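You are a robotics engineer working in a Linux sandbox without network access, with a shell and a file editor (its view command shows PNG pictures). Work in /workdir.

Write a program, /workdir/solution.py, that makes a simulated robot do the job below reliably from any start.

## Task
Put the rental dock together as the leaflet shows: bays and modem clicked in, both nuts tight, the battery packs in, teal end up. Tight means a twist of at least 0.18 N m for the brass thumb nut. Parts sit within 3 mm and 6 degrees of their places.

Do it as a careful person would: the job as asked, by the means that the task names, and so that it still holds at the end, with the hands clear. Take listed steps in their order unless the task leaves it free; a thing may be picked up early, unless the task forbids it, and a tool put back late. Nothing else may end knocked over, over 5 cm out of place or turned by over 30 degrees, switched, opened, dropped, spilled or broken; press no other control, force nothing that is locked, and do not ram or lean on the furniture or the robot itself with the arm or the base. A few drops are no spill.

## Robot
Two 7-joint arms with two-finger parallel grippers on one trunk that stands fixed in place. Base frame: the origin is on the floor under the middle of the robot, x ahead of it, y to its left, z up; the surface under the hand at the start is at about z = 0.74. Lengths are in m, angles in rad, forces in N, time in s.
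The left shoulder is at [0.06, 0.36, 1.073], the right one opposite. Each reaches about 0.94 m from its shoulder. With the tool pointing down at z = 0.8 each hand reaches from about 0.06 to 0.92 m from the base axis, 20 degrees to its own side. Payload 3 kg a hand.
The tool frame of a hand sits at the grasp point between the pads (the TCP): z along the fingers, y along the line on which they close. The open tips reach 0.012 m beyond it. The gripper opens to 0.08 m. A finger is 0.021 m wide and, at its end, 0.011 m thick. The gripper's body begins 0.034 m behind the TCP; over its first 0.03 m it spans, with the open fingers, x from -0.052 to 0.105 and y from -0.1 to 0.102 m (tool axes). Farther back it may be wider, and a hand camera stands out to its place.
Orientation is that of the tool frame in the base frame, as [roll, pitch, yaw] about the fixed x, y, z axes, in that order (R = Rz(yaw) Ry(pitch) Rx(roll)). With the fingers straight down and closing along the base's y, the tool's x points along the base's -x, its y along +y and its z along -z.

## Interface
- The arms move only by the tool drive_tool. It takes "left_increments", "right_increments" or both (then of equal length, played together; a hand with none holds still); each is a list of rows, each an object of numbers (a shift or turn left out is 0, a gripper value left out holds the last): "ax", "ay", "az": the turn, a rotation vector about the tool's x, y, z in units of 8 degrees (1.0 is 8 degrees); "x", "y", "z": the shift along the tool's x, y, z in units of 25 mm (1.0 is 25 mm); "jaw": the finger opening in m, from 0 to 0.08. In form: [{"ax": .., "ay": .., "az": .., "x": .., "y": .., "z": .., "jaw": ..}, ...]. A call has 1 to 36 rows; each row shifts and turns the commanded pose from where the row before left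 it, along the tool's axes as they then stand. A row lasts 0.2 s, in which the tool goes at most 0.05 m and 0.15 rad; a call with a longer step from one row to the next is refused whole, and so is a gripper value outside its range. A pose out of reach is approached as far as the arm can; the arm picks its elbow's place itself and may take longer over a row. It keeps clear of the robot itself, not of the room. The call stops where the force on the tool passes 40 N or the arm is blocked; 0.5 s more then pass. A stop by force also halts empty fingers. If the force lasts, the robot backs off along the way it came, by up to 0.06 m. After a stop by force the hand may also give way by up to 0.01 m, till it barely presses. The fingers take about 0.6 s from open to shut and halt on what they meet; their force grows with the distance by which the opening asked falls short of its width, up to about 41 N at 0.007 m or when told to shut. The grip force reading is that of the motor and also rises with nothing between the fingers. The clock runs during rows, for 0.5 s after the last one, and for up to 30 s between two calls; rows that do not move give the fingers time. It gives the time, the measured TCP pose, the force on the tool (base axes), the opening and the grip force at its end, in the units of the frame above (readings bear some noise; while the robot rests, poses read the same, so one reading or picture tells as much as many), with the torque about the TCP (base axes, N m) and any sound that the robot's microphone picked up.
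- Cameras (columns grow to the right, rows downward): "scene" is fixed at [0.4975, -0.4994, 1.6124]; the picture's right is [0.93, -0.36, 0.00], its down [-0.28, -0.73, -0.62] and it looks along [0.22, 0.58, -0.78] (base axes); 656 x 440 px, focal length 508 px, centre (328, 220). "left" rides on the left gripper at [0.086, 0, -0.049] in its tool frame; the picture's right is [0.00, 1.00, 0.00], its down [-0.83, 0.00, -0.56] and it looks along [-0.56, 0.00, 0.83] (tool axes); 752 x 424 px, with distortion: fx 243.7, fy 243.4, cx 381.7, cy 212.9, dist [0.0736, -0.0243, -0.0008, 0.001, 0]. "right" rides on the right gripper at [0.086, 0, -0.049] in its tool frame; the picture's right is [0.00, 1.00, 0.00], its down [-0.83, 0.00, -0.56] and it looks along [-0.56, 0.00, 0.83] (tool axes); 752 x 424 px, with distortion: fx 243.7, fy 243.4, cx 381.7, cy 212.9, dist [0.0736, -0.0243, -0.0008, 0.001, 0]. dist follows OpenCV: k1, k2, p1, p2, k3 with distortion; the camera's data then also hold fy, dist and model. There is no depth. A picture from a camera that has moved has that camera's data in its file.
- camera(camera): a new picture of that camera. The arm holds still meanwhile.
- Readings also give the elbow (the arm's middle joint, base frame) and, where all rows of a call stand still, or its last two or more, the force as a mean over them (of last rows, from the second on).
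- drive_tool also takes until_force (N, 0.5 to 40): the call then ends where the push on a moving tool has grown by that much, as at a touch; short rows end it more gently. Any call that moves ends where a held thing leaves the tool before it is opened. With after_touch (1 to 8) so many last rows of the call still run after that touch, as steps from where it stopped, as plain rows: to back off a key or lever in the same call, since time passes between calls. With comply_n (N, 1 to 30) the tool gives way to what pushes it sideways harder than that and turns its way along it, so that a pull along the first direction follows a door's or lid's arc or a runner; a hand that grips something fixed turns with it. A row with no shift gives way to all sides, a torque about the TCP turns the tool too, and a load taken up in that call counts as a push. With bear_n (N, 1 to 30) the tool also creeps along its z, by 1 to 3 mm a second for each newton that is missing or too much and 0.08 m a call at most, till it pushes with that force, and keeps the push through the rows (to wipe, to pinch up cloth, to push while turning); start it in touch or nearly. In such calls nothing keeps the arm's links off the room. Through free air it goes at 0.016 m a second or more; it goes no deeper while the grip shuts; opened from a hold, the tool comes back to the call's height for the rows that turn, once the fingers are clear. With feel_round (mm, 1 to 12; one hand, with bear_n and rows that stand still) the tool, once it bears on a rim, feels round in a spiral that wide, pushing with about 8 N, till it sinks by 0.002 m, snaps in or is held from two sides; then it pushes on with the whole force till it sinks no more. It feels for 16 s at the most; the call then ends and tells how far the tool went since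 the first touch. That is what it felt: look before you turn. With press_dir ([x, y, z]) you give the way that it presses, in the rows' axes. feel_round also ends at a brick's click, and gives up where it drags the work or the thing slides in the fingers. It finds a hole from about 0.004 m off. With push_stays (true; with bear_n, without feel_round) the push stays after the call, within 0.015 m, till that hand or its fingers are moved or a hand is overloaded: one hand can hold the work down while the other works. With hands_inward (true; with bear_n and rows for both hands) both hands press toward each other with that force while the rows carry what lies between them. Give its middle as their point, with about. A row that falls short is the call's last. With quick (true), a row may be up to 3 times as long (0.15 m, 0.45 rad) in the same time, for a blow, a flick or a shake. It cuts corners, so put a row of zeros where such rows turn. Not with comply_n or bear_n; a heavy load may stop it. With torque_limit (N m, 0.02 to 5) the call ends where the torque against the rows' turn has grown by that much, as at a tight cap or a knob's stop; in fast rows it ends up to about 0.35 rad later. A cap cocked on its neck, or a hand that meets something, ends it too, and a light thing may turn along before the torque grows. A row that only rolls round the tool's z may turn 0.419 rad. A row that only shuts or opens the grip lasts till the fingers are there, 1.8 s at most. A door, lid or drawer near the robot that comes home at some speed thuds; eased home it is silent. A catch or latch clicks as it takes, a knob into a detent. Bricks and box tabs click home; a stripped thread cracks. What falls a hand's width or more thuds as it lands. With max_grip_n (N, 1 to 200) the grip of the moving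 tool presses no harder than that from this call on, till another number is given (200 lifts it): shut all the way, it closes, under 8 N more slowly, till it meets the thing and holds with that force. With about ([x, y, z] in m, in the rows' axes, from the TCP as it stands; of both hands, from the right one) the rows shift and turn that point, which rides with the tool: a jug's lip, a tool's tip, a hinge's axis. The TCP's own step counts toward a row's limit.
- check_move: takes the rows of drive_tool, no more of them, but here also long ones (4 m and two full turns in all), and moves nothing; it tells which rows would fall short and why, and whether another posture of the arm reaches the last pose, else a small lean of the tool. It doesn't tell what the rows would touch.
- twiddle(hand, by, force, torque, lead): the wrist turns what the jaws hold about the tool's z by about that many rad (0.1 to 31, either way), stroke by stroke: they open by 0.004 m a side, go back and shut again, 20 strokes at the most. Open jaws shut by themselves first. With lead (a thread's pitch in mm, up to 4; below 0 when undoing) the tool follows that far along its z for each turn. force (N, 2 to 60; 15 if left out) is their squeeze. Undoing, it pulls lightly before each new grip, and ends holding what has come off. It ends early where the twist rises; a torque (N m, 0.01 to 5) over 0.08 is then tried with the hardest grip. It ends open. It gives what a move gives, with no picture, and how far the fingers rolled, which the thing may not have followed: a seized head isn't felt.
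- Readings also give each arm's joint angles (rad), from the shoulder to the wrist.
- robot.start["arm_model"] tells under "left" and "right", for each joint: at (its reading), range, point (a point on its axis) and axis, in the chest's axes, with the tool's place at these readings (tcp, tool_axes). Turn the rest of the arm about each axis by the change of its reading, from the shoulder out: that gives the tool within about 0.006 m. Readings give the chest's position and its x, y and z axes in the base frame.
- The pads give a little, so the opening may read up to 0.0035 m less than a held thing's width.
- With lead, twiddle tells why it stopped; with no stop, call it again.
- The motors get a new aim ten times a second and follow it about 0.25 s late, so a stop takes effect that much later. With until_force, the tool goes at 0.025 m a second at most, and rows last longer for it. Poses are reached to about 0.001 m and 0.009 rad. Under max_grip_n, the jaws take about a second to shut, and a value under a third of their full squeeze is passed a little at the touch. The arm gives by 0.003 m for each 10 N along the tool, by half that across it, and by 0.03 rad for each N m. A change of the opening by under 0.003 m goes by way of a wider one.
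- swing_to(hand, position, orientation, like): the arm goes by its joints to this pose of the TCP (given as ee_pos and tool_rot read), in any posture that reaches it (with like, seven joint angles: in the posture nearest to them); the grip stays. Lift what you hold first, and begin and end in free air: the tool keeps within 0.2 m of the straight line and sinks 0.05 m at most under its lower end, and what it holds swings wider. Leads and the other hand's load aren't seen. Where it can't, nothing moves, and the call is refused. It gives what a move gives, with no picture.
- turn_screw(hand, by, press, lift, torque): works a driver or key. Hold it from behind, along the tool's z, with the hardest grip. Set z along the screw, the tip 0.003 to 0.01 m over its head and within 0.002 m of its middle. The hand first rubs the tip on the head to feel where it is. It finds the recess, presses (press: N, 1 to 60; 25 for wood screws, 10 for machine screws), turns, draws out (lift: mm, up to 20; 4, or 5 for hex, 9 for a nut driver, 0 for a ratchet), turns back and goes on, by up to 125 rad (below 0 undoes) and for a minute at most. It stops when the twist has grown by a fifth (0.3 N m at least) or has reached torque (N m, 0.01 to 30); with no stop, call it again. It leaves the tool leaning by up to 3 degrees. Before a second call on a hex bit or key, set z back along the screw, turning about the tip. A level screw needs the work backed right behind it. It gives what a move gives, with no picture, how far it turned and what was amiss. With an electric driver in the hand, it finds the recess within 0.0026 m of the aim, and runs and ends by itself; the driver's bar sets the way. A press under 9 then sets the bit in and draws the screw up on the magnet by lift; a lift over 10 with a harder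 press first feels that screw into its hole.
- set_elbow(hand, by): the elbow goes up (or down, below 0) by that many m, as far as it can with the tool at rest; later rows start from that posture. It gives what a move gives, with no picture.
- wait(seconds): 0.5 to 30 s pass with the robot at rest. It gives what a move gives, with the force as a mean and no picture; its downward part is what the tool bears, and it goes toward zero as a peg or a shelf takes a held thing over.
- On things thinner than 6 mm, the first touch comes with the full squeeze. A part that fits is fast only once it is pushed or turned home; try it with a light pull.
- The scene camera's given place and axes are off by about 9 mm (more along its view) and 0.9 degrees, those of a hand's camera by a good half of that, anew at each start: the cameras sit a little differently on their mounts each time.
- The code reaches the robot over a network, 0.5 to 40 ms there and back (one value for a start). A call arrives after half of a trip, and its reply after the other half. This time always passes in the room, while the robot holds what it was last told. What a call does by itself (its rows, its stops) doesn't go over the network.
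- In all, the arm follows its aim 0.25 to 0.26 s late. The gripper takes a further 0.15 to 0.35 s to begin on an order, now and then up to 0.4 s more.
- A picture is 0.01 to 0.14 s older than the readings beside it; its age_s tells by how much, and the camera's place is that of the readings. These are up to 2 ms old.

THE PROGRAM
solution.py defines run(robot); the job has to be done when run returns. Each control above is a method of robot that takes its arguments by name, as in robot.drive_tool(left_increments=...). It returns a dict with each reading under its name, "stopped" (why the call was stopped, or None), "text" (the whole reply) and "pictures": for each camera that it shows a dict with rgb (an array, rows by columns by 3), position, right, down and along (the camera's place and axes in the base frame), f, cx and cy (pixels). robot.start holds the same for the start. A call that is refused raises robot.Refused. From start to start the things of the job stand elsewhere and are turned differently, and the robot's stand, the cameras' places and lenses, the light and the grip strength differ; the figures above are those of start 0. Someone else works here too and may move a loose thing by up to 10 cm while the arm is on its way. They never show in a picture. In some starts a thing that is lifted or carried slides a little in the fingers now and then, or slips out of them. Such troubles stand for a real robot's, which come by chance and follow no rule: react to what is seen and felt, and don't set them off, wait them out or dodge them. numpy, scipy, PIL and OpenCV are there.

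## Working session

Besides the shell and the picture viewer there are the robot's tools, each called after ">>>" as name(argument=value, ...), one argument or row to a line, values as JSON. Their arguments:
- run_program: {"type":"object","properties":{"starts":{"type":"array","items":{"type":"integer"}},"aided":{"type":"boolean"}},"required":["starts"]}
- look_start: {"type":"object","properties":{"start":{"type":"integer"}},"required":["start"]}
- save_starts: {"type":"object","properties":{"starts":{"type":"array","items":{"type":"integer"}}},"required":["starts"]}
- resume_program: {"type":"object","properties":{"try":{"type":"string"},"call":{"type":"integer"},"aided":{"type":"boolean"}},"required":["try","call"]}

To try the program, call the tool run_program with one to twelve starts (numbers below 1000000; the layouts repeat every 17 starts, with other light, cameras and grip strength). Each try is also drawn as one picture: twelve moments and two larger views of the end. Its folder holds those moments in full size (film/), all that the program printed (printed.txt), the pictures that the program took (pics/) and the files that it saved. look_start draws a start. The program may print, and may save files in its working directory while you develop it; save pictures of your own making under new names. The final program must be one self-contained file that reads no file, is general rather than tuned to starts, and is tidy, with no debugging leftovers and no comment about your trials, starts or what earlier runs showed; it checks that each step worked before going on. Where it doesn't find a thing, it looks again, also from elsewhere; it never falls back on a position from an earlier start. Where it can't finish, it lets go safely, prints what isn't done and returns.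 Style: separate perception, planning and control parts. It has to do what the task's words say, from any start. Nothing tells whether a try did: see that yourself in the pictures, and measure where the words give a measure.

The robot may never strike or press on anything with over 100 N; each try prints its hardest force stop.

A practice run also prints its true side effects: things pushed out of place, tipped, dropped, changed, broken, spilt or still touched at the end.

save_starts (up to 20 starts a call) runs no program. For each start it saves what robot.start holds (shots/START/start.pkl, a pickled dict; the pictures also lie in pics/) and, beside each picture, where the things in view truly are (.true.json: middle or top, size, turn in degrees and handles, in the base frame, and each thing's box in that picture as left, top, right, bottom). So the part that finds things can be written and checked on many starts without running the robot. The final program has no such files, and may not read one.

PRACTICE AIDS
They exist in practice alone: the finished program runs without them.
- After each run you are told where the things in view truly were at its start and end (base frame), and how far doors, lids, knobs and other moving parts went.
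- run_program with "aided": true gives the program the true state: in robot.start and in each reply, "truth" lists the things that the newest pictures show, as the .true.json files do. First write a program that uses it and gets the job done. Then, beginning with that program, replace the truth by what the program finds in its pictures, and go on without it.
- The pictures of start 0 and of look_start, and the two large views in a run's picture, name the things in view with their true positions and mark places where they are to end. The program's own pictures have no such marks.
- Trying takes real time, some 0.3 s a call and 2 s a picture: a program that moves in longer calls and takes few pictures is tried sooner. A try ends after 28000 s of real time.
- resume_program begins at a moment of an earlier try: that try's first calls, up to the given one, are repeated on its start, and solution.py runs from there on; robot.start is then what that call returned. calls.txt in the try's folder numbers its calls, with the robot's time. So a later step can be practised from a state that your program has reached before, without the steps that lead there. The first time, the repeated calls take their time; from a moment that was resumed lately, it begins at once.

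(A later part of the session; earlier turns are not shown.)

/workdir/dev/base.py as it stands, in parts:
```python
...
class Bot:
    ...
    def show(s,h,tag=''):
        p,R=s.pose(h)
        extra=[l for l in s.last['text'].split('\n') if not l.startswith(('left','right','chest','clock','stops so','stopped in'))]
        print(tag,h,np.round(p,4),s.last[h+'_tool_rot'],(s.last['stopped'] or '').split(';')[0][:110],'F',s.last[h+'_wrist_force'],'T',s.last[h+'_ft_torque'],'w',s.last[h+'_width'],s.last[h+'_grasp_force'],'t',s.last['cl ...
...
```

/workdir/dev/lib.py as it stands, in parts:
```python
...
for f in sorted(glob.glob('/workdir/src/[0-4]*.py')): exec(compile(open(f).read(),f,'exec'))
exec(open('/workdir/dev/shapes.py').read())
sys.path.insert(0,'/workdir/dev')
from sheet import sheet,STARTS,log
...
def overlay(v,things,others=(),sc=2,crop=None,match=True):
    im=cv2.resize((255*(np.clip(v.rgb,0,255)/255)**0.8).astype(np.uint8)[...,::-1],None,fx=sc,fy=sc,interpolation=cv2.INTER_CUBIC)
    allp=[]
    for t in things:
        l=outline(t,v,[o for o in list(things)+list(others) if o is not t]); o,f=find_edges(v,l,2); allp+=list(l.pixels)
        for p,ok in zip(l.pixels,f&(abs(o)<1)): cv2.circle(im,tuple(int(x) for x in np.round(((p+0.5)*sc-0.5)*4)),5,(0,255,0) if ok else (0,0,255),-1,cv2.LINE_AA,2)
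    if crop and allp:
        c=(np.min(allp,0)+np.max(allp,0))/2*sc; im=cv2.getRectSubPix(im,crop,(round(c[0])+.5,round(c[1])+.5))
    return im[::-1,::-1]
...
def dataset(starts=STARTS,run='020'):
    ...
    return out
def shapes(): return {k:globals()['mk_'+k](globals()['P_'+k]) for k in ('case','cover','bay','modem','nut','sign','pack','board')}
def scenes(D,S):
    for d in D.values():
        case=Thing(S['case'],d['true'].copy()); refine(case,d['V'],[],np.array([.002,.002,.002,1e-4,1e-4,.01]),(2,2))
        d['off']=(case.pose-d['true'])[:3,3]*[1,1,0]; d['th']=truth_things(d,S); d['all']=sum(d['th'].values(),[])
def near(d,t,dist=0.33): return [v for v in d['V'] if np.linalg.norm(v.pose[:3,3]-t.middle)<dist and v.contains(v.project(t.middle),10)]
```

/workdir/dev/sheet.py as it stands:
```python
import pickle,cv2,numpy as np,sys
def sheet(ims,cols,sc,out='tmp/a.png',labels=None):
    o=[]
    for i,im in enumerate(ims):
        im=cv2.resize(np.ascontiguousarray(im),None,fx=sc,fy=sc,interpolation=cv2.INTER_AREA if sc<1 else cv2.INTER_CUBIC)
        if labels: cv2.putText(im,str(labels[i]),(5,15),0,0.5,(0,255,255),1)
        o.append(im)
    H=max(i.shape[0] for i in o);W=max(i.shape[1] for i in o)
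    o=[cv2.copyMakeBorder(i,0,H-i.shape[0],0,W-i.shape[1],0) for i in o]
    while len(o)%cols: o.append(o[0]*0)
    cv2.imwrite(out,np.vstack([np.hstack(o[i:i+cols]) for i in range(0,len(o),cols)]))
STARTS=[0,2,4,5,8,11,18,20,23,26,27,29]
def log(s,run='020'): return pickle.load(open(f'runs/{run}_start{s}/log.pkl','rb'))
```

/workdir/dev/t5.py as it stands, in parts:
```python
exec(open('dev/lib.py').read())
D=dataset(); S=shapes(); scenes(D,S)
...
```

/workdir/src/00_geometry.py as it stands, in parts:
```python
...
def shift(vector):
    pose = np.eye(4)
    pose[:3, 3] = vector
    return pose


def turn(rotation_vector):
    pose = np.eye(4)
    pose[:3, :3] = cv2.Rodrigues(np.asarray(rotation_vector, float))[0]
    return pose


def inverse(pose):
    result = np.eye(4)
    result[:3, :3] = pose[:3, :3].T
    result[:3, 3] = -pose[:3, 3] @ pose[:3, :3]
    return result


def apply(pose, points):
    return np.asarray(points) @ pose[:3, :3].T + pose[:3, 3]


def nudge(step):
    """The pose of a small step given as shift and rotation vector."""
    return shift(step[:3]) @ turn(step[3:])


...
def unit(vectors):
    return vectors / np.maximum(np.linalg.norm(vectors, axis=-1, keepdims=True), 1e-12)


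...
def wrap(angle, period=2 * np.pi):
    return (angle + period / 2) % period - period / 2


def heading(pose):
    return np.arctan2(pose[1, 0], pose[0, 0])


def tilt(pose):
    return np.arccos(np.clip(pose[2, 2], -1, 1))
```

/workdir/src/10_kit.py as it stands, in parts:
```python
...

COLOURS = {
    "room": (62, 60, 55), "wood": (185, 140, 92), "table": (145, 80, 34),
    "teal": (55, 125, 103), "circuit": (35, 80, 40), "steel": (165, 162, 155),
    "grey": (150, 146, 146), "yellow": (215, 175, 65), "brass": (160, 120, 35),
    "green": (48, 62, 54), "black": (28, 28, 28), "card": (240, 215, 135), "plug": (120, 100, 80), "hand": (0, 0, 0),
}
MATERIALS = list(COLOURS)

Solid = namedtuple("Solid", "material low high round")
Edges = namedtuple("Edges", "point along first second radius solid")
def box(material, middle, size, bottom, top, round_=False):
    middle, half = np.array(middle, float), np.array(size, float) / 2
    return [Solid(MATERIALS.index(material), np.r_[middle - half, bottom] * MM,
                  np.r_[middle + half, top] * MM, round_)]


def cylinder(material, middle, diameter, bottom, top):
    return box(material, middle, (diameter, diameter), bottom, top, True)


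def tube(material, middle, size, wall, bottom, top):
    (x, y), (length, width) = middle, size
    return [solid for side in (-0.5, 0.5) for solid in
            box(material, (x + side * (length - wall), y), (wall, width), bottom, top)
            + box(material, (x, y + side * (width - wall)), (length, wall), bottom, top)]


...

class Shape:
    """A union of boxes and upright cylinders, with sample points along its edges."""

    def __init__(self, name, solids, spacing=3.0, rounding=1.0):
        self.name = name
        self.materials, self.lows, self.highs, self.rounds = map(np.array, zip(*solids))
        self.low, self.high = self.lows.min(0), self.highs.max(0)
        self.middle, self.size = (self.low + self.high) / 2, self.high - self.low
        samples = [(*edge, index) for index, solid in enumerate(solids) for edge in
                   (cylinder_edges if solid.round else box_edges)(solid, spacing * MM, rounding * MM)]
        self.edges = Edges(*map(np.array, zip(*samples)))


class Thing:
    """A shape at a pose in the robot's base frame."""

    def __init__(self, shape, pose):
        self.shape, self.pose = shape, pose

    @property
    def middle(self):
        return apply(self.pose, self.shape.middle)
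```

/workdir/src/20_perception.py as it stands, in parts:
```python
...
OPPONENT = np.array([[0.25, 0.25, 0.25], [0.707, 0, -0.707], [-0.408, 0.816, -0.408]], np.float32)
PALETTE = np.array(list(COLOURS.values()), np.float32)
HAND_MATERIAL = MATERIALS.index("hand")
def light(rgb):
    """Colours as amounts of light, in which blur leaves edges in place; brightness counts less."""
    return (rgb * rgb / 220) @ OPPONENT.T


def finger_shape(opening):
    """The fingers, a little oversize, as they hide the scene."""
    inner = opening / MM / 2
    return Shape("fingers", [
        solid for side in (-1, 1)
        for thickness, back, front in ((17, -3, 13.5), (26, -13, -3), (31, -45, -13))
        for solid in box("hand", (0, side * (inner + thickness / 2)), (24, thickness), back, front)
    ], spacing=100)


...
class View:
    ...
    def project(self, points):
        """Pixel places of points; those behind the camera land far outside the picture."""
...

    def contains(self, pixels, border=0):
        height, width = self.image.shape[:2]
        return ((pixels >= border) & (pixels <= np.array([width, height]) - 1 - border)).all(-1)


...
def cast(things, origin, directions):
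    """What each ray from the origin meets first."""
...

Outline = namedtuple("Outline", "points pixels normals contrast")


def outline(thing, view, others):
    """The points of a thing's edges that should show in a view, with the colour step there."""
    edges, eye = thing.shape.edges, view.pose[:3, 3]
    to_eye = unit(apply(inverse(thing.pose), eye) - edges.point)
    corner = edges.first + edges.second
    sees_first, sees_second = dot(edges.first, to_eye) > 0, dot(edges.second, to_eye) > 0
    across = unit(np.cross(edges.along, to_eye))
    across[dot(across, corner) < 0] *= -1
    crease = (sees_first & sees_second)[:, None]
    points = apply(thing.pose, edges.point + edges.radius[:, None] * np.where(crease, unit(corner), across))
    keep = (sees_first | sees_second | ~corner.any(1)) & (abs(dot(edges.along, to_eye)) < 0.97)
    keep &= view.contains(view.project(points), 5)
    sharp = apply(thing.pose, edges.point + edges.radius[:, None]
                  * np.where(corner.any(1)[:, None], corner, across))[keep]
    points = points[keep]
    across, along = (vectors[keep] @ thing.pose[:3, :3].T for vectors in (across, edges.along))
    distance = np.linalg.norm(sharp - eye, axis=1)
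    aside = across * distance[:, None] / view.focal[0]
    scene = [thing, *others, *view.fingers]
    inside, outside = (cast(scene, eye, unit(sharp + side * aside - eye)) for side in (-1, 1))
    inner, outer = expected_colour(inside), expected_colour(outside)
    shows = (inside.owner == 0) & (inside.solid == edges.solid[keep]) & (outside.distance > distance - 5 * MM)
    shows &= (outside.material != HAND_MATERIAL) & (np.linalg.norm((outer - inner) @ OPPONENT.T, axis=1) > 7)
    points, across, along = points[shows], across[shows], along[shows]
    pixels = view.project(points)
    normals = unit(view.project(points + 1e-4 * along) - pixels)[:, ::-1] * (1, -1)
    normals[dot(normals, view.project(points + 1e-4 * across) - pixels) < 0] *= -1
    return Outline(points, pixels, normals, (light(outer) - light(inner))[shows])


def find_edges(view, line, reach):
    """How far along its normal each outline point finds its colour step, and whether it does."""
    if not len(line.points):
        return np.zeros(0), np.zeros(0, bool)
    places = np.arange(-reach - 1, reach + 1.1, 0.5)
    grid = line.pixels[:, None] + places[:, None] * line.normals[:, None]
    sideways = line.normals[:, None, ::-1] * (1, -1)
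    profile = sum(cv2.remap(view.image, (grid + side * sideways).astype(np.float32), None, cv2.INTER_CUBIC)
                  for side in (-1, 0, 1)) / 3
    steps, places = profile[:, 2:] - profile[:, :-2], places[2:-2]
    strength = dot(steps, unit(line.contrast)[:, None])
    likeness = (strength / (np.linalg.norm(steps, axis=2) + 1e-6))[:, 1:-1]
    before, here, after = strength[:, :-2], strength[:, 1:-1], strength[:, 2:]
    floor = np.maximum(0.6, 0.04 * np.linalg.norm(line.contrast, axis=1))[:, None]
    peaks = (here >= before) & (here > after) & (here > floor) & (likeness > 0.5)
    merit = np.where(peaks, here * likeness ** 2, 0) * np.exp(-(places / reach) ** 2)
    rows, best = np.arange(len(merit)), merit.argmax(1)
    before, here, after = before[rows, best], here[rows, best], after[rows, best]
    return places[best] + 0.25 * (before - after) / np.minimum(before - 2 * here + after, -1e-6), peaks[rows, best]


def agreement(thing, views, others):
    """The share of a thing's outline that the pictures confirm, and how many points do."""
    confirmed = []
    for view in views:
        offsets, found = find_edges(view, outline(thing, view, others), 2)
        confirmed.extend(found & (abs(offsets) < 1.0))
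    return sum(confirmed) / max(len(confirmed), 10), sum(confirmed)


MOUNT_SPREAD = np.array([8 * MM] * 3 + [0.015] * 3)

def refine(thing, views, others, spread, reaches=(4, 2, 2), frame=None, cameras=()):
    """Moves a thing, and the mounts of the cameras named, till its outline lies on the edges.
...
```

View /workdir/tmp/a.png

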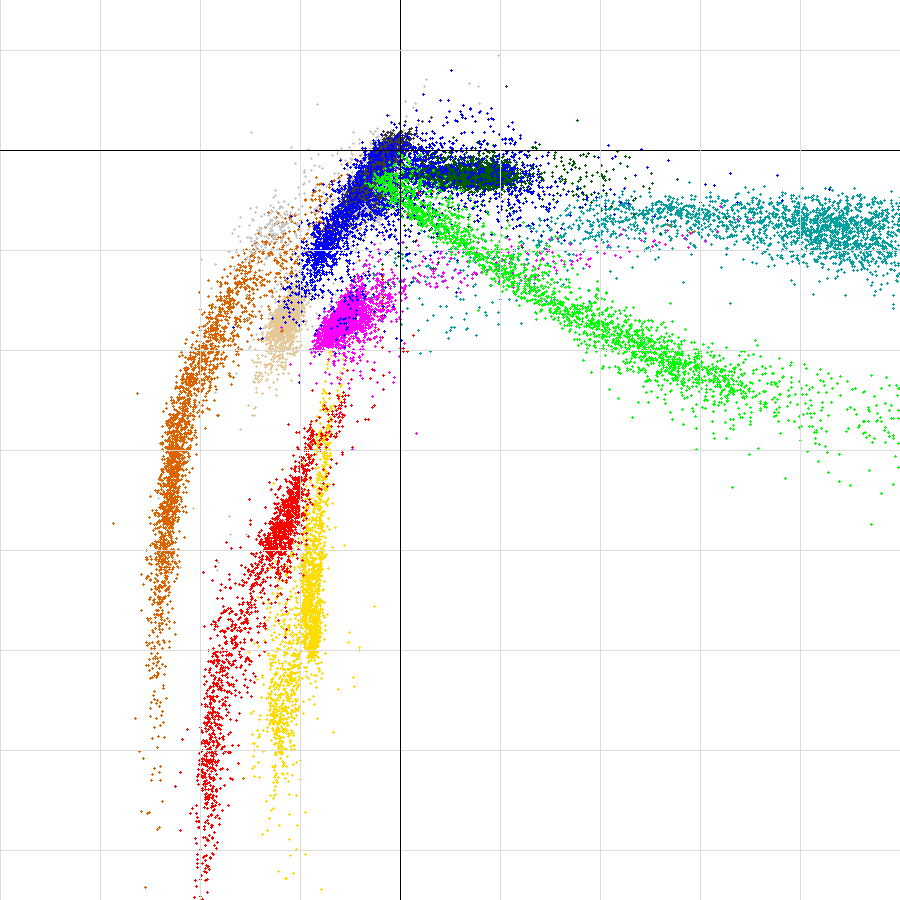

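```bash
cd /workdir && python - <<'EOF'
s=open('src/10_kit.py').read()
a=s.index('COLOURS = {'); b=s.index('MATERIALS =')
s=s[:a]+'''COLOURS = {
    "room": (75, 70, 64), "wood": (178, 134, 88), "table": (135, 77, 36),
    "teal": (48, 122, 103), "circuit": (43, 78, 47), "steel": (150, 146, 138),
    "grey": (140, 133, 128), "yellow": (230, 180, 52), "brass": (150, 108, 33),
    "green": (52, 66, 62), "black": (30, 29, 27), "card": (238, 206, 135),
    "plug": (100, 85, 70), "hand": (1, 1, 1),
}
'''+s[b:]
a=s.index('class Shape:')
s=s[:a]+'''class Shape:
    """A union of boxes and upright cylinders, with sample points along its edges."""

    def __init__(self, solids, spacing=3.0, rounding=0.3):
        self.materials, self.lows, self.highs, self.rounds = map(np.array, zip(*solids))
        self.low, self.high = self.lows.min(0), self.highs.max(0)
        self.middle, self.size = (self.low + self.high) / 2, self.high - self.low
        samples = [(*edge, index) for index, solid in enumerate(solids) for edge in
                   (cylinder_edges if solid.round else box_edges)(solid, spacing * MM, rounding * MM)]
        self.edges = Edges(*map(np.array, zip(*samples)))


class Part(Shape):
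    """A part of the kit. Its hull, of one colour class, is what the search looks for;
    half_turn says that it is the same when turned by 180 degrees about its z."""

    def __init__(self, name, solids, hull, spacing, rounding, half_turn=True):
        super().__init__(solids, spacing, rounding)
        self.name, self.half_turn = name, half_turn
        self.hull = Shape(hull, max(hull[0].high - hull[0].low) / MM / 4, 0)
        self.round = hull[0].round


class Thing:
    """A shape at a pose in the robot's base frame."""

    def __init__(self, shape, pose):
        self.shape, self.pose = shape, pose

    @property
    def middle(self):
        return apply(self.pose, self.shape.middle)

    @property
    def points(self):
        return apply(self.pose, self.shape.edges.point)


ORIGIN = (0, 0)
BAY_PLACES = [(-15, 45), (-15, 0), (-15, -45)]
STUD_PLACES = [(-15, 95), (-15, -95)]
MODEM_PLACE, SIGN_PLACE = (44, 70), (48.1, 0)
FLOOR, RIM, SOCKET_TOP, MODEM_SOCKET_TOP, STUD_TOP = 12, 46, 23, 20.5, 71
PLATE, HOLDER_TOP, BAY_FLOOR = 6, 26, 8

CASE = Part(
    "case",
    tube("teal", ORIGIN, (130.4, 230.6), 3.8, 0, RIM) + box("circuit", ORIGIN, (124, 224), 1, FLOOR)
    + [wall for place in BAY_PLACES for wall in tube("steel", place, (77.3, 30.6), 2.5, FLOOR, SOCKET_TOP)]
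    + tube("steel", MODEM_PLACE, (12.7, 26.5), 1.8, FLOOR, MODEM_SOCKET_TOP)
    + [solid for place in STUD_PLACES for solid in
       cylinder("brass", place, 13.3, FLOOR, RIM - 0.6) + cylinder("steel", place, 7.6, RIM - 0.6, STUD_TOP - 1)],
    box("teal", ORIGIN, (130, 230), 0, RIM), 5, 0, half_turn=False)
COVER = Part(
    "cover",
    box("green", (-58.2, 0), (13.8, 230.5), 0, PLATE) + box("green", (43.2, 0), (43.8, 230.5), 0, PLATE)
    + [solid for side in (-1, 1) for solid in
       box("green", (0, side * 22.5), (130.2, 19.3), 0, PLATE)
       + box("green", (0, side * 86.55), (130.2, 57.4), 0, PLATE)]
    + [hole for place in STUD_PLACES for hole in cylinder("black", place, 9.9, PLATE - 1, PLATE + 0.05)]
    + tube("green", SIGN_PLACE, (18, 71), 5, PLATE, HOLDER_TOP)
    + box("black", SIGN_PLACE, (8, 61), PLATE, PLATE + 1),
    box("green", ORIGIN, (130, 230), 0, PLATE), 5, 0.3, half_turn=False)
BAY = Part("bay", tube("grey", ORIGIN, (70.2, 23.4), 2.3, 0, 50) + box("grey", ORIGIN, (66, 19), 0, 2)
           + box("black", ORIGIN, (65, 18), 2, BAY_FLOOR), box("grey", ORIGIN, (70, 23), 0, 50), 2.5, 0.5)
MODEM = Part("modem", box("yellow", ORIGIN, (14, 30), 10, 31) + box("plug", ORIGIN, (6, 20.3), 0, 10),
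             box("yellow", ORIGIN, (14, 30), 10, 31), 1.5, 1.3)
NUT = Part("nut", cylinder("brass", ORIGIN, 26.2, 5, 16.1) + cylinder("brass", ORIGIN, 16.3, 0, 5)
           + cylinder("black", ORIGIN, 8.5, -0.05, 16.15), cylinder("brass", ORIGIN, 26, 5, 16), 1.5, 0.15)
SIGN = Part("sign", box("card", ORIGIN, (3.3, 56), 0, 110), box("card", ORIGIN, (3.3, 56), 0, 110),
            3, 0.25, half_turn=False)
PACK = Part("pack", box("black", ORIGIN, (61.7, 14.6), 0, 118) + box("teal", ORIGIN, (61.7, 14.6), 118, 120)
            + box("teal", ORIGIN, (52, 14.7), 68, 113), box("black", ORIGIN, (62, 15), 0, 120), 3, 1.2)
KIT = {CASE: 1, COVER: 1, PACK: 3, SIGN: 1, BAY: 3, MODEM: 1, NUT: 2}

# The work board with its rails and stands, on its table; the origin is the case's place on it.
BOARD_AREA = np.array([[-125, -380], [295, 380]]) * MM
BOARD = Shape(
    box("wood", (85, 0), (420, 760), -8, 0) + box("table", (250, 0), (790, 800), -30, -8)
    + box("wood", (170, 70), (100, 8), 0, 10) + box("wood", (170, -70), (100, 8), 0, 10)
    + tube("wood", (50, 160), (14, 28), 3, 0, 8) + tube("wood", (165, -260), (15, 67), 5, 0, 25)
    + [wall for y in (-180, -235, -290) for wall in tube("wood", (-25, y), (74, 27), 3.5, 0, 28)], 8)


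'''
open('src/10_kit.py','w').write(s)
s=open('src/20_perception.py').read()
s=s.replace('Shape("fingers", [','Shape([')
s=s.replace('''    return Outline(points, pixels, normals, (light(outer) - light(inner))[shows])
''','''    same = (inside.material == outside.material)[shows]
    return Outline(points, pixels, normals, colour_step(inner[shows], outer[shows], same))
''')
s=s.replace('''Outline = namedtuple(''','''def colour_step(inner, outer, same_material):
    """The step in light across an edge; between materials, brightness counts only if it differs much."""
    inner, outer = inner ** 2, outer ** 2
    inner_level, outer_level = (np.linalg.norm(side, axis=1, keepdims=True) for side in (inner, outer))
    sure = np.where(same_material[:, None], 1, np.clip(abs(np.log(outer_level / inner_level)) - 1, 0.1, 1))
    step = ((unit(outer) - unit(inner)) * (outer_level + inner_level)
            + sure * (unit(outer) + unit(inner)) * (outer_level - inner_level))
    return step / 440 @ OPPONENT.T


Outline = namedtuple(''')
s=s.replace('(likeness > 0.5)','(likeness > 0.3)').replace('here * likeness ** 2','here * likeness')
a=s.index('def outline('); b=s.index('    keep &= view.contains')
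s=s[:a]+'''def edge_aspect(edges, eye):
    """For edges seen from eye: the way across each in the picture, and how many of its faces show."""
    to_eye = unit(eye[..., None, :] - edges.point)
    across = unit(np.cross(edges.along, to_eye))
    across[dot(across, edges.first + edges.second) < 0] *= -1
    faces = 1 * (dot(edges.first, to_eye) > 0) + (dot(edges.second, to_eye) > 0) + ~edges.first.any(1)
    return across, faces * (abs(dot(edges.along, to_eye)) < 0.97)


def outline(thing, view, others):
    """The points of a thing's edges that should show in a view, with the colour step there."""
    edges, eye = thing.shape.edges, view.pose[:3, 3]
    across, faces = edge_aspect(edges, apply(inverse(thing.pose), eye))
    corner, crease = edges.first + edges.second, faces[:, None] == 2
    points = apply(thing.pose, edges.point + edges.radius[:, None] * np.where(crease, unit(corner), across))
    keep = faces > 0
'''+s[b:]
s=s.replace('''    keep = faces > 0
    keep &= view.contains(view.project(points), 5)''','''    keep = (faces > 0) & view.contains(view.project(points), 5)''')
s=s.replace('''    def contains(self''','''    def rays(self, step):
        """Directions through a grid of pixels."""
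        height, width = self.rgb.shape[:2]
        grid = np.stack(np.meshgrid(np.arange(0, width, step), np.arange(0, height, step)), -1) + (step - 1) / 2
        flat = cv2.undistortPoints(((grid - self.centre) / self.focal).reshape(-1, 1, 2), np.eye(3), self.distortion)
        return unit(np.dstack([flat.reshape(grid.shape), np.ones(grid.shape[:2])])) @ self.pose[:3, :3].T

    def contains(self''')
a=s.index('def agreement('); b=s.index('MOUNT_SPREAD')
s=s[:a]+'''def agreement(thing, views, others):
    """How many points of a thing's outline the pictures confirm, and how many they should."""
    confirmed = []
    for view in views:
        offsets, found = find_edges(view, outline(thing, view, others), 2)
        confirmed.extend(found & (abs(offsets) < 1.2))
    return sum(confirmed), len(confirmed)


'''+s[b:]
s+='''def colour_mask(part, rgb):
    """Which pixels have the colours of a part."""
    red, green, blue = np.moveaxis(rgb + 3, -1, 0)
    greenish, bluish = np.log(green / red), np.log(blue / green)
    if part in (MODEM, NUT):
        return (bluish < -0.6) & (greenish < -0.05) & (greenish > -0.4 + 0.17 * np.minimum(bluish + 0.7, 0))
    if part is PACK:
        return (bluish > -0.36) & ((greenish > 0.45) | (green < 58) & (greenish > -0.24))
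    if part is COVER:
        return (greenish > 0.02) & (greenish < 0.55) & (bluish > -0.17) & (green < 120)
    if part is SIGN:
        return (greenish > -0.21) & (bluish < -0.24) & (bluish > -0.6) & (green > 70) & (greenish < 0.1)
    if part is BAY:
        return (abs(greenish + 0.05) < 0.13) & (bluish > -0.24)
    return greenish > 0.42


class Silhouettes:
    """Scores many poses of a part at once: its colour should lie inside its hull's outline only."""

    CELL = 4

    def __init__(self, part, views, others):
        self.part, self.maps = part, []
        alike = np.flatnonzero(colour_mask(part, PALETTE))
        for view in views:
            rays = view.rays(self.CELL)
            hits = cast([*others, *view.fingers], view.pose[:3, 3], rays.reshape(-1, 3))
            confusing = (np.isin(hits.material, alike) | (hits.material == HAND_MATERIAL)) & (hits.owner >= 0)
            depth = np.where(confusing, 0, hits.distance + 8 * MM).reshape(rays.shape[:2]).astype(np.float32)
            mask = cv2.blur(colour_mask(part, view.rgb).astype(np.float32), (2, 2))
            self.maps.append((view, mask, depth))

    def _read(self, view, mask, depth, points):
        pixels = view.project(points) + 1
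        shows = view.contains(pixels)
        column, row = np.moveaxis(np.where(shows[..., None], pixels, 0).astype(int), -1, 0)
        shows &= np.linalg.norm(points - view.pose[:3, 3], axis=-1) < depth[row // self.CELL, column // self.CELL]
        return mask[row, column], shows

    def presence(self, points):
        """The share of the views that show the part's colour at each point."""
        readings = [self._read(*maps, points) for maps in self.maps]
        return sum(value * shows for value, shows in readings) / (sum(shows for _, shows in readings) + 0.3)

    def score(self, poses, margin):
        edges, total, weight = self.part.hull.edges, 0, 0
        rotations, places = poses[:, :3, :3], poses[:, None, :3, 3]
        for view, mask, depth in self.maps:
            across, faces = edge_aspect(edges, ((view.pose[:3, 3] - places) @ rotations)[:, 0])
            (inner, inner_shows), (outer, outer_shows) = (
                self._read(view, mask, depth, (edges.point + (edges.radius[:, None] + side) * across)
                           @ rotations.transpose(0, 2, 1) + places) for side in (-margin, margin))
            counts = (faces == 1) & inner_shows & outer_shows
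            total, weight = total + (counts * (inner - outer)).sum(1), weight + counts.sum(1)
        return total / np.maximum(weight + 0.1 * len(edges.point), 0.06 * len(edges.point) * len(self.maps))

    def climb(self, pose, spread, frame=None, rounds=6, count=160):
        """A random search round a pose, narrowing down; returns the best pose and its score."""
        random = np.random.default_rng(0)
        frame = shift(apply(pose, self.part.hull.middle)) if frame is None else frame
        within, best = inverse(frame) @ pose, np.zeros(6)
        for scale in np.geomspace(1, 0.12, rounds):
            steps = best + random.normal(size=(count, 6)) * spread * scale
            steps[0] = best
            moves = np.tile(np.eye(4), (count, 1, 1))
            moves[:, :3, :3], moves[:, :3, 3] = Rotation.from_rotvec(steps[:, 3:]).as_matrix(), steps[:, :3]
            margin = np.clip(scale * max(spread[:3]), 1.5 * MM, 0.3 * np.median(self.part.hull.size))
            scores = self.score(frame @ moves @ within, margin)
            best = steps[scores.argmax()]
        return frame @ nudge(best) @ within, scores.max()


def resting_turns(part):
    """The ways a part's hull can lie."""
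    upright, on_x_face, on_y_face = np.eye(4), turn(Y * np.pi / 2), turn(X * np.pi / 2)
    return {CASE: [upright], COVER: [upright], SIGN: [upright, on_x_face],
            NUT: [upright, on_y_face]}.get(part, [upright, on_x_face, on_y_face])


def lookalikes(part, pose):
    """The poses of a part that give its hull the same place."""
    middle = shift(part.hull.middle)
    axes = [0 * Z] + [Z] * (not part.half_turn) + [X] * (part in (BAY, MODEM, NUT, PACK))
    return [pose @ middle @ turn(axis * np.pi) @ inverse(middle) for axis in axes]


def rough_poses(silhouettes, area, levels, count):
    """The best few poses on a grid over an area, for a part resting at one of the levels."""
    part = silhouettes.part
    step = np.clip(np.median(part.hull.size) / 8, 4 * MM, 12 * MM)
    grid = np.stack(np.meshgrid(*(np.arange(low, high, step) for low, high in area.T), [0]), -1).reshape(-1, 3)
    probes = np.array([0 * X] + [X, Y, -X, -Y] * (part in (CASE, COVER))) * 40 * MM
    poses = []
    for lying, level in product(resting_turns(part), levels):
        lying = shift(Z * (level - apply(lying, part.edges.point)[:, 2].min())) @ lying
        middle = apply(lying, part.hull.middle)
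        presence = silhouettes.presence(grid[:, None] + middle[2] * Z + probes).max(1)
        likely = np.argsort(-presence)[:min(500, (presence > 0.4).sum())]
        stands_round = part.round and tilt(lying) < 0.1
        for yaw in [0] if stands_round else np.arange(0, np.pi, np.clip(3 * step / max(part.size), 0.15, 0.3)):
            batch = np.tile(turn(Z * yaw) @ shift(middle * (-1, -1, 0)) @ lying, (len(likely), 1, 1))
            batch[:, :3, 3] += grid[likely]
            poses.extend(batch)
    if not poses:
        return []
    poses = np.array(poses)
    scores = np.concatenate([silhouettes.score(chunk, step) for chunk in np.array_split(poses, len(poses) // 2000 + 1)])
    middles = poses[:, :3, :3] @ part.hull.middle + poses[:, :3, 3]
    best = []
    while len(best) < count and scores.max() > 0.25:
        best.append(poses[scores.argmax()])
        alike = abs(poses[:, 2, :3] @ best[-1][2, :3]) > 0.7
        scores[alike & (np.linalg.norm(middles - middles[scores.argmax()], axis=1) < 0.02)] = 0
    return best


LOOSE = np.array([3 * MM] * 3 + [0.05, 0.05, 0.08])
Sighting = namedtuple("Sighting", "thing silhouette share")


def search(part, views, others, area, levels):
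    """Looks for one more specimen of a part; returns the best Sighting, or None."""
    silhouettes = Silhouettes(part, views, others)
    sway = min(0.25, 6 * MM / max(part.size))
    spread = np.array([5 * MM, 5 * MM, 5 * MM, sway, sway, 0.12])
    climbed = [silhouettes.climb(pose, spread) for pose in rough_poses(silhouettes, area, levels, 6)]
    if not climbed:
        return None
    pose, score = silhouettes.climb(max(climbed, key=lambda result: result[1])[0], spread / 2)
    results = []
    for preference, guess in enumerate(sorted(lookalikes(part, pose), key=lambda pose: round(tilt(pose)))):
        thing = Thing(part, guess)
        refine(thing, views, others, LOOSE, (4, 3, 2))
        confirmed, expected = agreement(thing, views, others)
        merit = (confirmed - 0.5 * expected) / (1 + 0.1 * preference)
        results.append((merit, Sighting(thing, score, confirmed / max(expected, 20))))
    return max(results, key=lambda result: result[0])[1]


'''
open('src/20_perception.py','w').write(s)
s=open('dev/lib.py').read()
s=s.replace("exec(open('/workdir/dev/shapes.py').read())\n","").replace("def shapes(): return {k:globals()['mk_'+k](globals()['P_'+k]) for k in ('case','cover','bay','modem','nut','sign','pack','board')}","def shapes(): return {k:globals()[k.upper()] for k in ('case','cover','bay','modem','nut','sign','pack','board')}")
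open('dev/lib.py','w').write(s)
EOF
cat > dev/t6.py <<'EOF'
exec(open('dev/lib.py').read())
D=dataset([int(a) for a in sys.argv[1:]]); S=shapes(); scenes(D,S)
for s,d in D.items():
    V=[d['V'][i] for i in (0,1,2,3,5,7,8,9,11,15)]; known=[d['th']['board'][0]]; area=BOARD_AREA+d['true'][:2,3]+[[-.03],[.03]]; print('start',s)
    for part,n in KIT.items():
        line=''
        for i in range(n+1):
            t0=time.time(); r=search(part,V,known,area,[0.748])
            if r is None: line+=' | none'; break
            t=min(d['th'][part.name],key=lambda t:np.linalg.norm(t.middle-r.thing.middle))
            e=(r.thing.middle-t.middle)*1e3; dy=np.degrees(wrap(heading(r.thing.pose)-heading(t.pose),np.pi if part.half_turn else 2*np.pi))*(not part.round)
            line+=' | %s%.2f %.2f (%.1f %.1f %.1f) y%.1f t%.1f/%d %.0fs'%('X ' if i==n else '',r.silhouette,r.share,*e,dy,np.degrees(tilt(r.thing.pose)),t.tilt,time.time()-t0)
            if i<n: known.append(r.thing)
        print(' ',part.name,line)
EOF
export OMP_NUM_THREADS=1; python dev/t6.py 0 2 > tmp/o1 & python dev/t6.py 11 18 > tmp/o2; wait; cat tmp/o1 tmp/o2
```

```text
start 0
  case  | 0.54 0.78 (0.0 0.0 0.2) y0.1 t0.2/0 10s | none
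  cover  | 0.57 0.79 (-0.1 0.1 0.4) y0.0 t0.1/0 9s | none
  pack  | 0.51 0.32 (0.5 -0.7 -7.0) y0.1 t179.1/0 13s | 0.65 0.37 (21.5 -25.3 -9.2) y84.3 t177.4/0 12s | 0.59 0.48 (0.2 -0.4 -13.0) y-3.5 t177.4/0 12s | X 0.52 0.77 (0.7 -3.3 -0.5) y0.4 t2.9/0 12s
  sign  | 0.78 0.74 (-1.9 0.4 0.8) y3.1 t2.2/0 5s | X 0.41 0.17 (15.9 2.0 1.5) y-150.9 t7.2/0 3s
  bay  | 0.88 0.87 (-0.3 -0.1 0.3) y-0.0 t0.4/0 12s | 0.74 0.87 (-0.3 0.1 0.3) y-0.3 t0.5/0 12s | 0.63 0.77 (-0.3 -0.7 1.5) y0.2 t0.7/0 12s | X 0.34 0.27 (-104.4 -494.9 -6.8) y66.1 t172.9/0 12s
  modem  | 0.73 0.88 (-0.0 -0.4 -0.1) y0.5 t1.8/0 8s | X 0.64 0.28 (326.1 233.0 -8.4) y57.8 t99.7/0 7s
  nut  | 0.87 0.40 (1.0 0.5 -1.0) y0.0 t10.3/0 5s | 0.84 0.62 (0.2 0.7 1.4) y0.0 t177.8/0 5s | X 0.77 0.48 (0.0 0.4 -0.8) y0.0 t7.5/0 5s
start 2
  case  | 0.50 0.75 (-0.0 -0.1 -0.3) y0.1 t0.1/0 11s | none
  cover  | 0.57 0.73 (0.9 0.2 8.2) y-0.2 t4.1/4 8s | none
  pack  | 0.59 0.48 (-0.3 -0.2 -8.1) y-1.5 t178.2/0 13s | 0.62 0.44 (1.1 -1.9 -9.4) y-0.3 t0.9/0 11s | 0.53 0.67 (0.5 -1.8 -3.8) y-0.0 t179.5/0 9s | X 0.45 0.21 (-2.4 -127.8 -38.8) y-70.0 t91.6/0 8s
  sign  | 0.82 0.87 (-2.0 0.4 0.9) y2.9 t2.2/0 4s | none
  bay  | 0.72 0.90 (0.1 -0.0 -0.5) y-0.3 t0.8/0 10s | 0.74 0.96 (-0.1 -0.1 0.0) y-0.6 t0.5/0 9s | 0.66 0.85 (-0.2 -0.0 0.0) y-0.2 t0.9/0 9s | X 0.35 0.34 (-345.7 -329.1 -2.3) y12.3 t99.0/0 8s
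  modem  | 0.83 0.87 (-0.3 0.1 -1.1) y1.2 t0.8/0 5s | X 0.54 0.35 (182.0 20.3 -11.8) y42.9 t83.9/0 5s
  nut  | 0.77 0.66 (0.1 0.1 -0.3) y-0.0 t0.4/0 3s | 0.83 0.51 (0.6 -0.9 -2.3) y-0.0 t10.1/0 4s | X 0.83 0.58 (1.8 -0.3 0.4) y-0.0 t165.0/0 4s
start 11
  case  | 0.54 0.78 (0.0 0.0 -0.4) y0.0 t0.2/0 11s | X 0.16 0.12 (-96.8 -315.3 7.0) y-84.2 t1.8/0 5s
  cover  | 0.61 0.79 (0.0 0.1 -0.3) y-0.1 t0.1/0 9s | none
  pack  | 0.62 0.59 (0.3 -1.2 -0.9) y-0.3 t1.2/0 12s | 0.54 0.64 (1.2 -2.9 -11.7) y0.4 t0.7/0 11s | 0.45 0.66 (0.8 -4.5 -6.4) y0.1 t1.2/0 11s | X 0.33 0.21 (-123.9 480.0 -7.6) y88.6 t174.6/0 9s
  sign  | 0.88 0.50 (-5.5 4.3 1.0) y-178.1 t3.8/0 5s | X 0.42 0.00 (8.3 -0.2 -0.6) y-156.2 t3.3/0 3s
  bay  | 0.79 0.80 (-0.2 -0.1 -0.9) y0.1 t0.7/0 13s | 0.70 0.87 (-0.4 -0.1 -0.3) y-0.4 t0.7/0 12s | 0.64 0.82 (0.1 0.2 -0.4) y0.7 t1.0/0 13s | X 0.35 0.36 (-159.5 -328.8 -8.2) y73.8 t167.5/0 12s
  modem  | 0.85 0.82 (-0.1 0.2 -0.8) y0.6 t1.3/0 7s | X 0.51 0.35 (-15.0 -53.9 -9.6) y56.9 t83.6/0 7s
  nut  | 0.75 0.60 (-0.3 -0.2 -0.8) y-0.0 t2.0/0 4s | 0.84 0.31 (0.5 0.5 -3.0) y-0.0 t14.7/0 5s | X 0.64 0.34 (1.7 1.9 8.6) y0.0 t173.2/54 4s
start 18
  case  | 0.49 0.74 (-0.0 0.0 -0.5) y0.2 t0.1/0 11s | none
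  cover  | 0.59 0.36 (4.5 2.2 0.8) y-2.3 t0.9/5 8s | X 0.60 0.20 (-50.8 51.3 1.8) y84.7 t6.0/5 6s
  pack  | 0.52 0.53 (-0.3 1.7 0.2) y-4.5 t0.7/0 12s | 0.50 0.23 (-11.4 17.6 -5.7) y61.9 t176.1/0 11s | 0.52 0.65 (-0.1 1.2 -9.2) y-0.8 t7.0/0 8s | X 0.47 0.23 (1.6 -3.7 -2.2) y19.8 t174.5/0 8s
  sign  | 0.71 0.59 (0.8 1.7 0.8) y-1.0 t0.3/0 4s | none
  bay  | 0.72 0.77 (-0.7 -0.1 0.6) y0.1 t0.1/0 11s | 0.60 0.84 (-1.6 0.0 0.5) y-0.6 t0.8/0 9s | 0.54 0.73 (-1.6 1.0 -0.5) y0.0 t0.8/0 9s | X 0.36 0.44 (-95.2 -497.8 -8.0) y59.6 t168.1/0 8s
  modem  | 0.62 0.85 (-1.2 0.7 -0.1) y0.9 t2.1/0 5s | X 0.59 0.36 (-100.0 -135.7 -11.2) y11.5 t86.9/0 5s
  nut  | 0.81 0.45 (-0.1 1.3 -1.4) y0.0 t11.8/0 3s | 0.79 0.25 (4.1 1.4 3.9) y0.0 t74.5/0 3s | X 0.77 0.56 (-28.9 99.8 4.5) y0.0 t95.5/0 4s
```

```bash
cd /workdir && cat > dev/t7.py <<'EOF'
exec(open('dev/lib.py').read())
D=dataset([0,2,11,18]); S=shapes(); scenes(D,S); ims=[]
for s,d in D.items():
    for t in d['th']['nut']:
        if t.tilt>0: print(s,[x for x in d['T'] if 'nut' in x['name']])
        V=sorted(near(d,t,0.5),key=lambda v:np.linalg.norm(v.pose[:3,3]-t.middle))[:5]
        o=[x for x in d['all'] if x is not t]
        for v in V: ims.append(overlay(v,[t],o,5,(230,200)))
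sheet(ims,10,0.85)
EOF
python dev/t7.py
```

```text
2 [{'name': 'brass thumb nut', 'centre': [0.772, 0.058, 0.756], 'size': [0.026, 0.026, 0.016], 'yaw': 165.0, 'tilt': 0, 'foot_top_z': [0.748, 0.764]}, {'name': 'brass thumb nut', 'centre': [0.705, 0.313, 0.752], 'size': [0.026, 0.026, 0.016], 'yaw': -5.0, 'tilt': 90, 'foot_top_z': [0.735, 0.769]}]
11 [{'name': 'brass thumb nut', 'centre': [0.53, 0.168, 0.756], 'size': [0.026, 0.026, 0.016], 'yaw': 170.0, 'tilt': 0, 'foot_top_z': [0.748, 0.764]}, {'name': 'brass thumb nut', 'centre': [0.684, 0.351, 0.751], 'size': [0.026, 0.026, 0.016], 'yaw': 15.0, 'tilt': 54, 'foot_top_z': [0.733, 0.77]}]
```

View /workdir/tmp/a.png

```bash
cd /workdir && sed -i 's/    if crop and allp:/    if crop:\n        if not allp: allp=[v.project(things[0].middle)]/' dev/lib.py && python dev/t7.py >/dev/null
```

```text
(no output)
```

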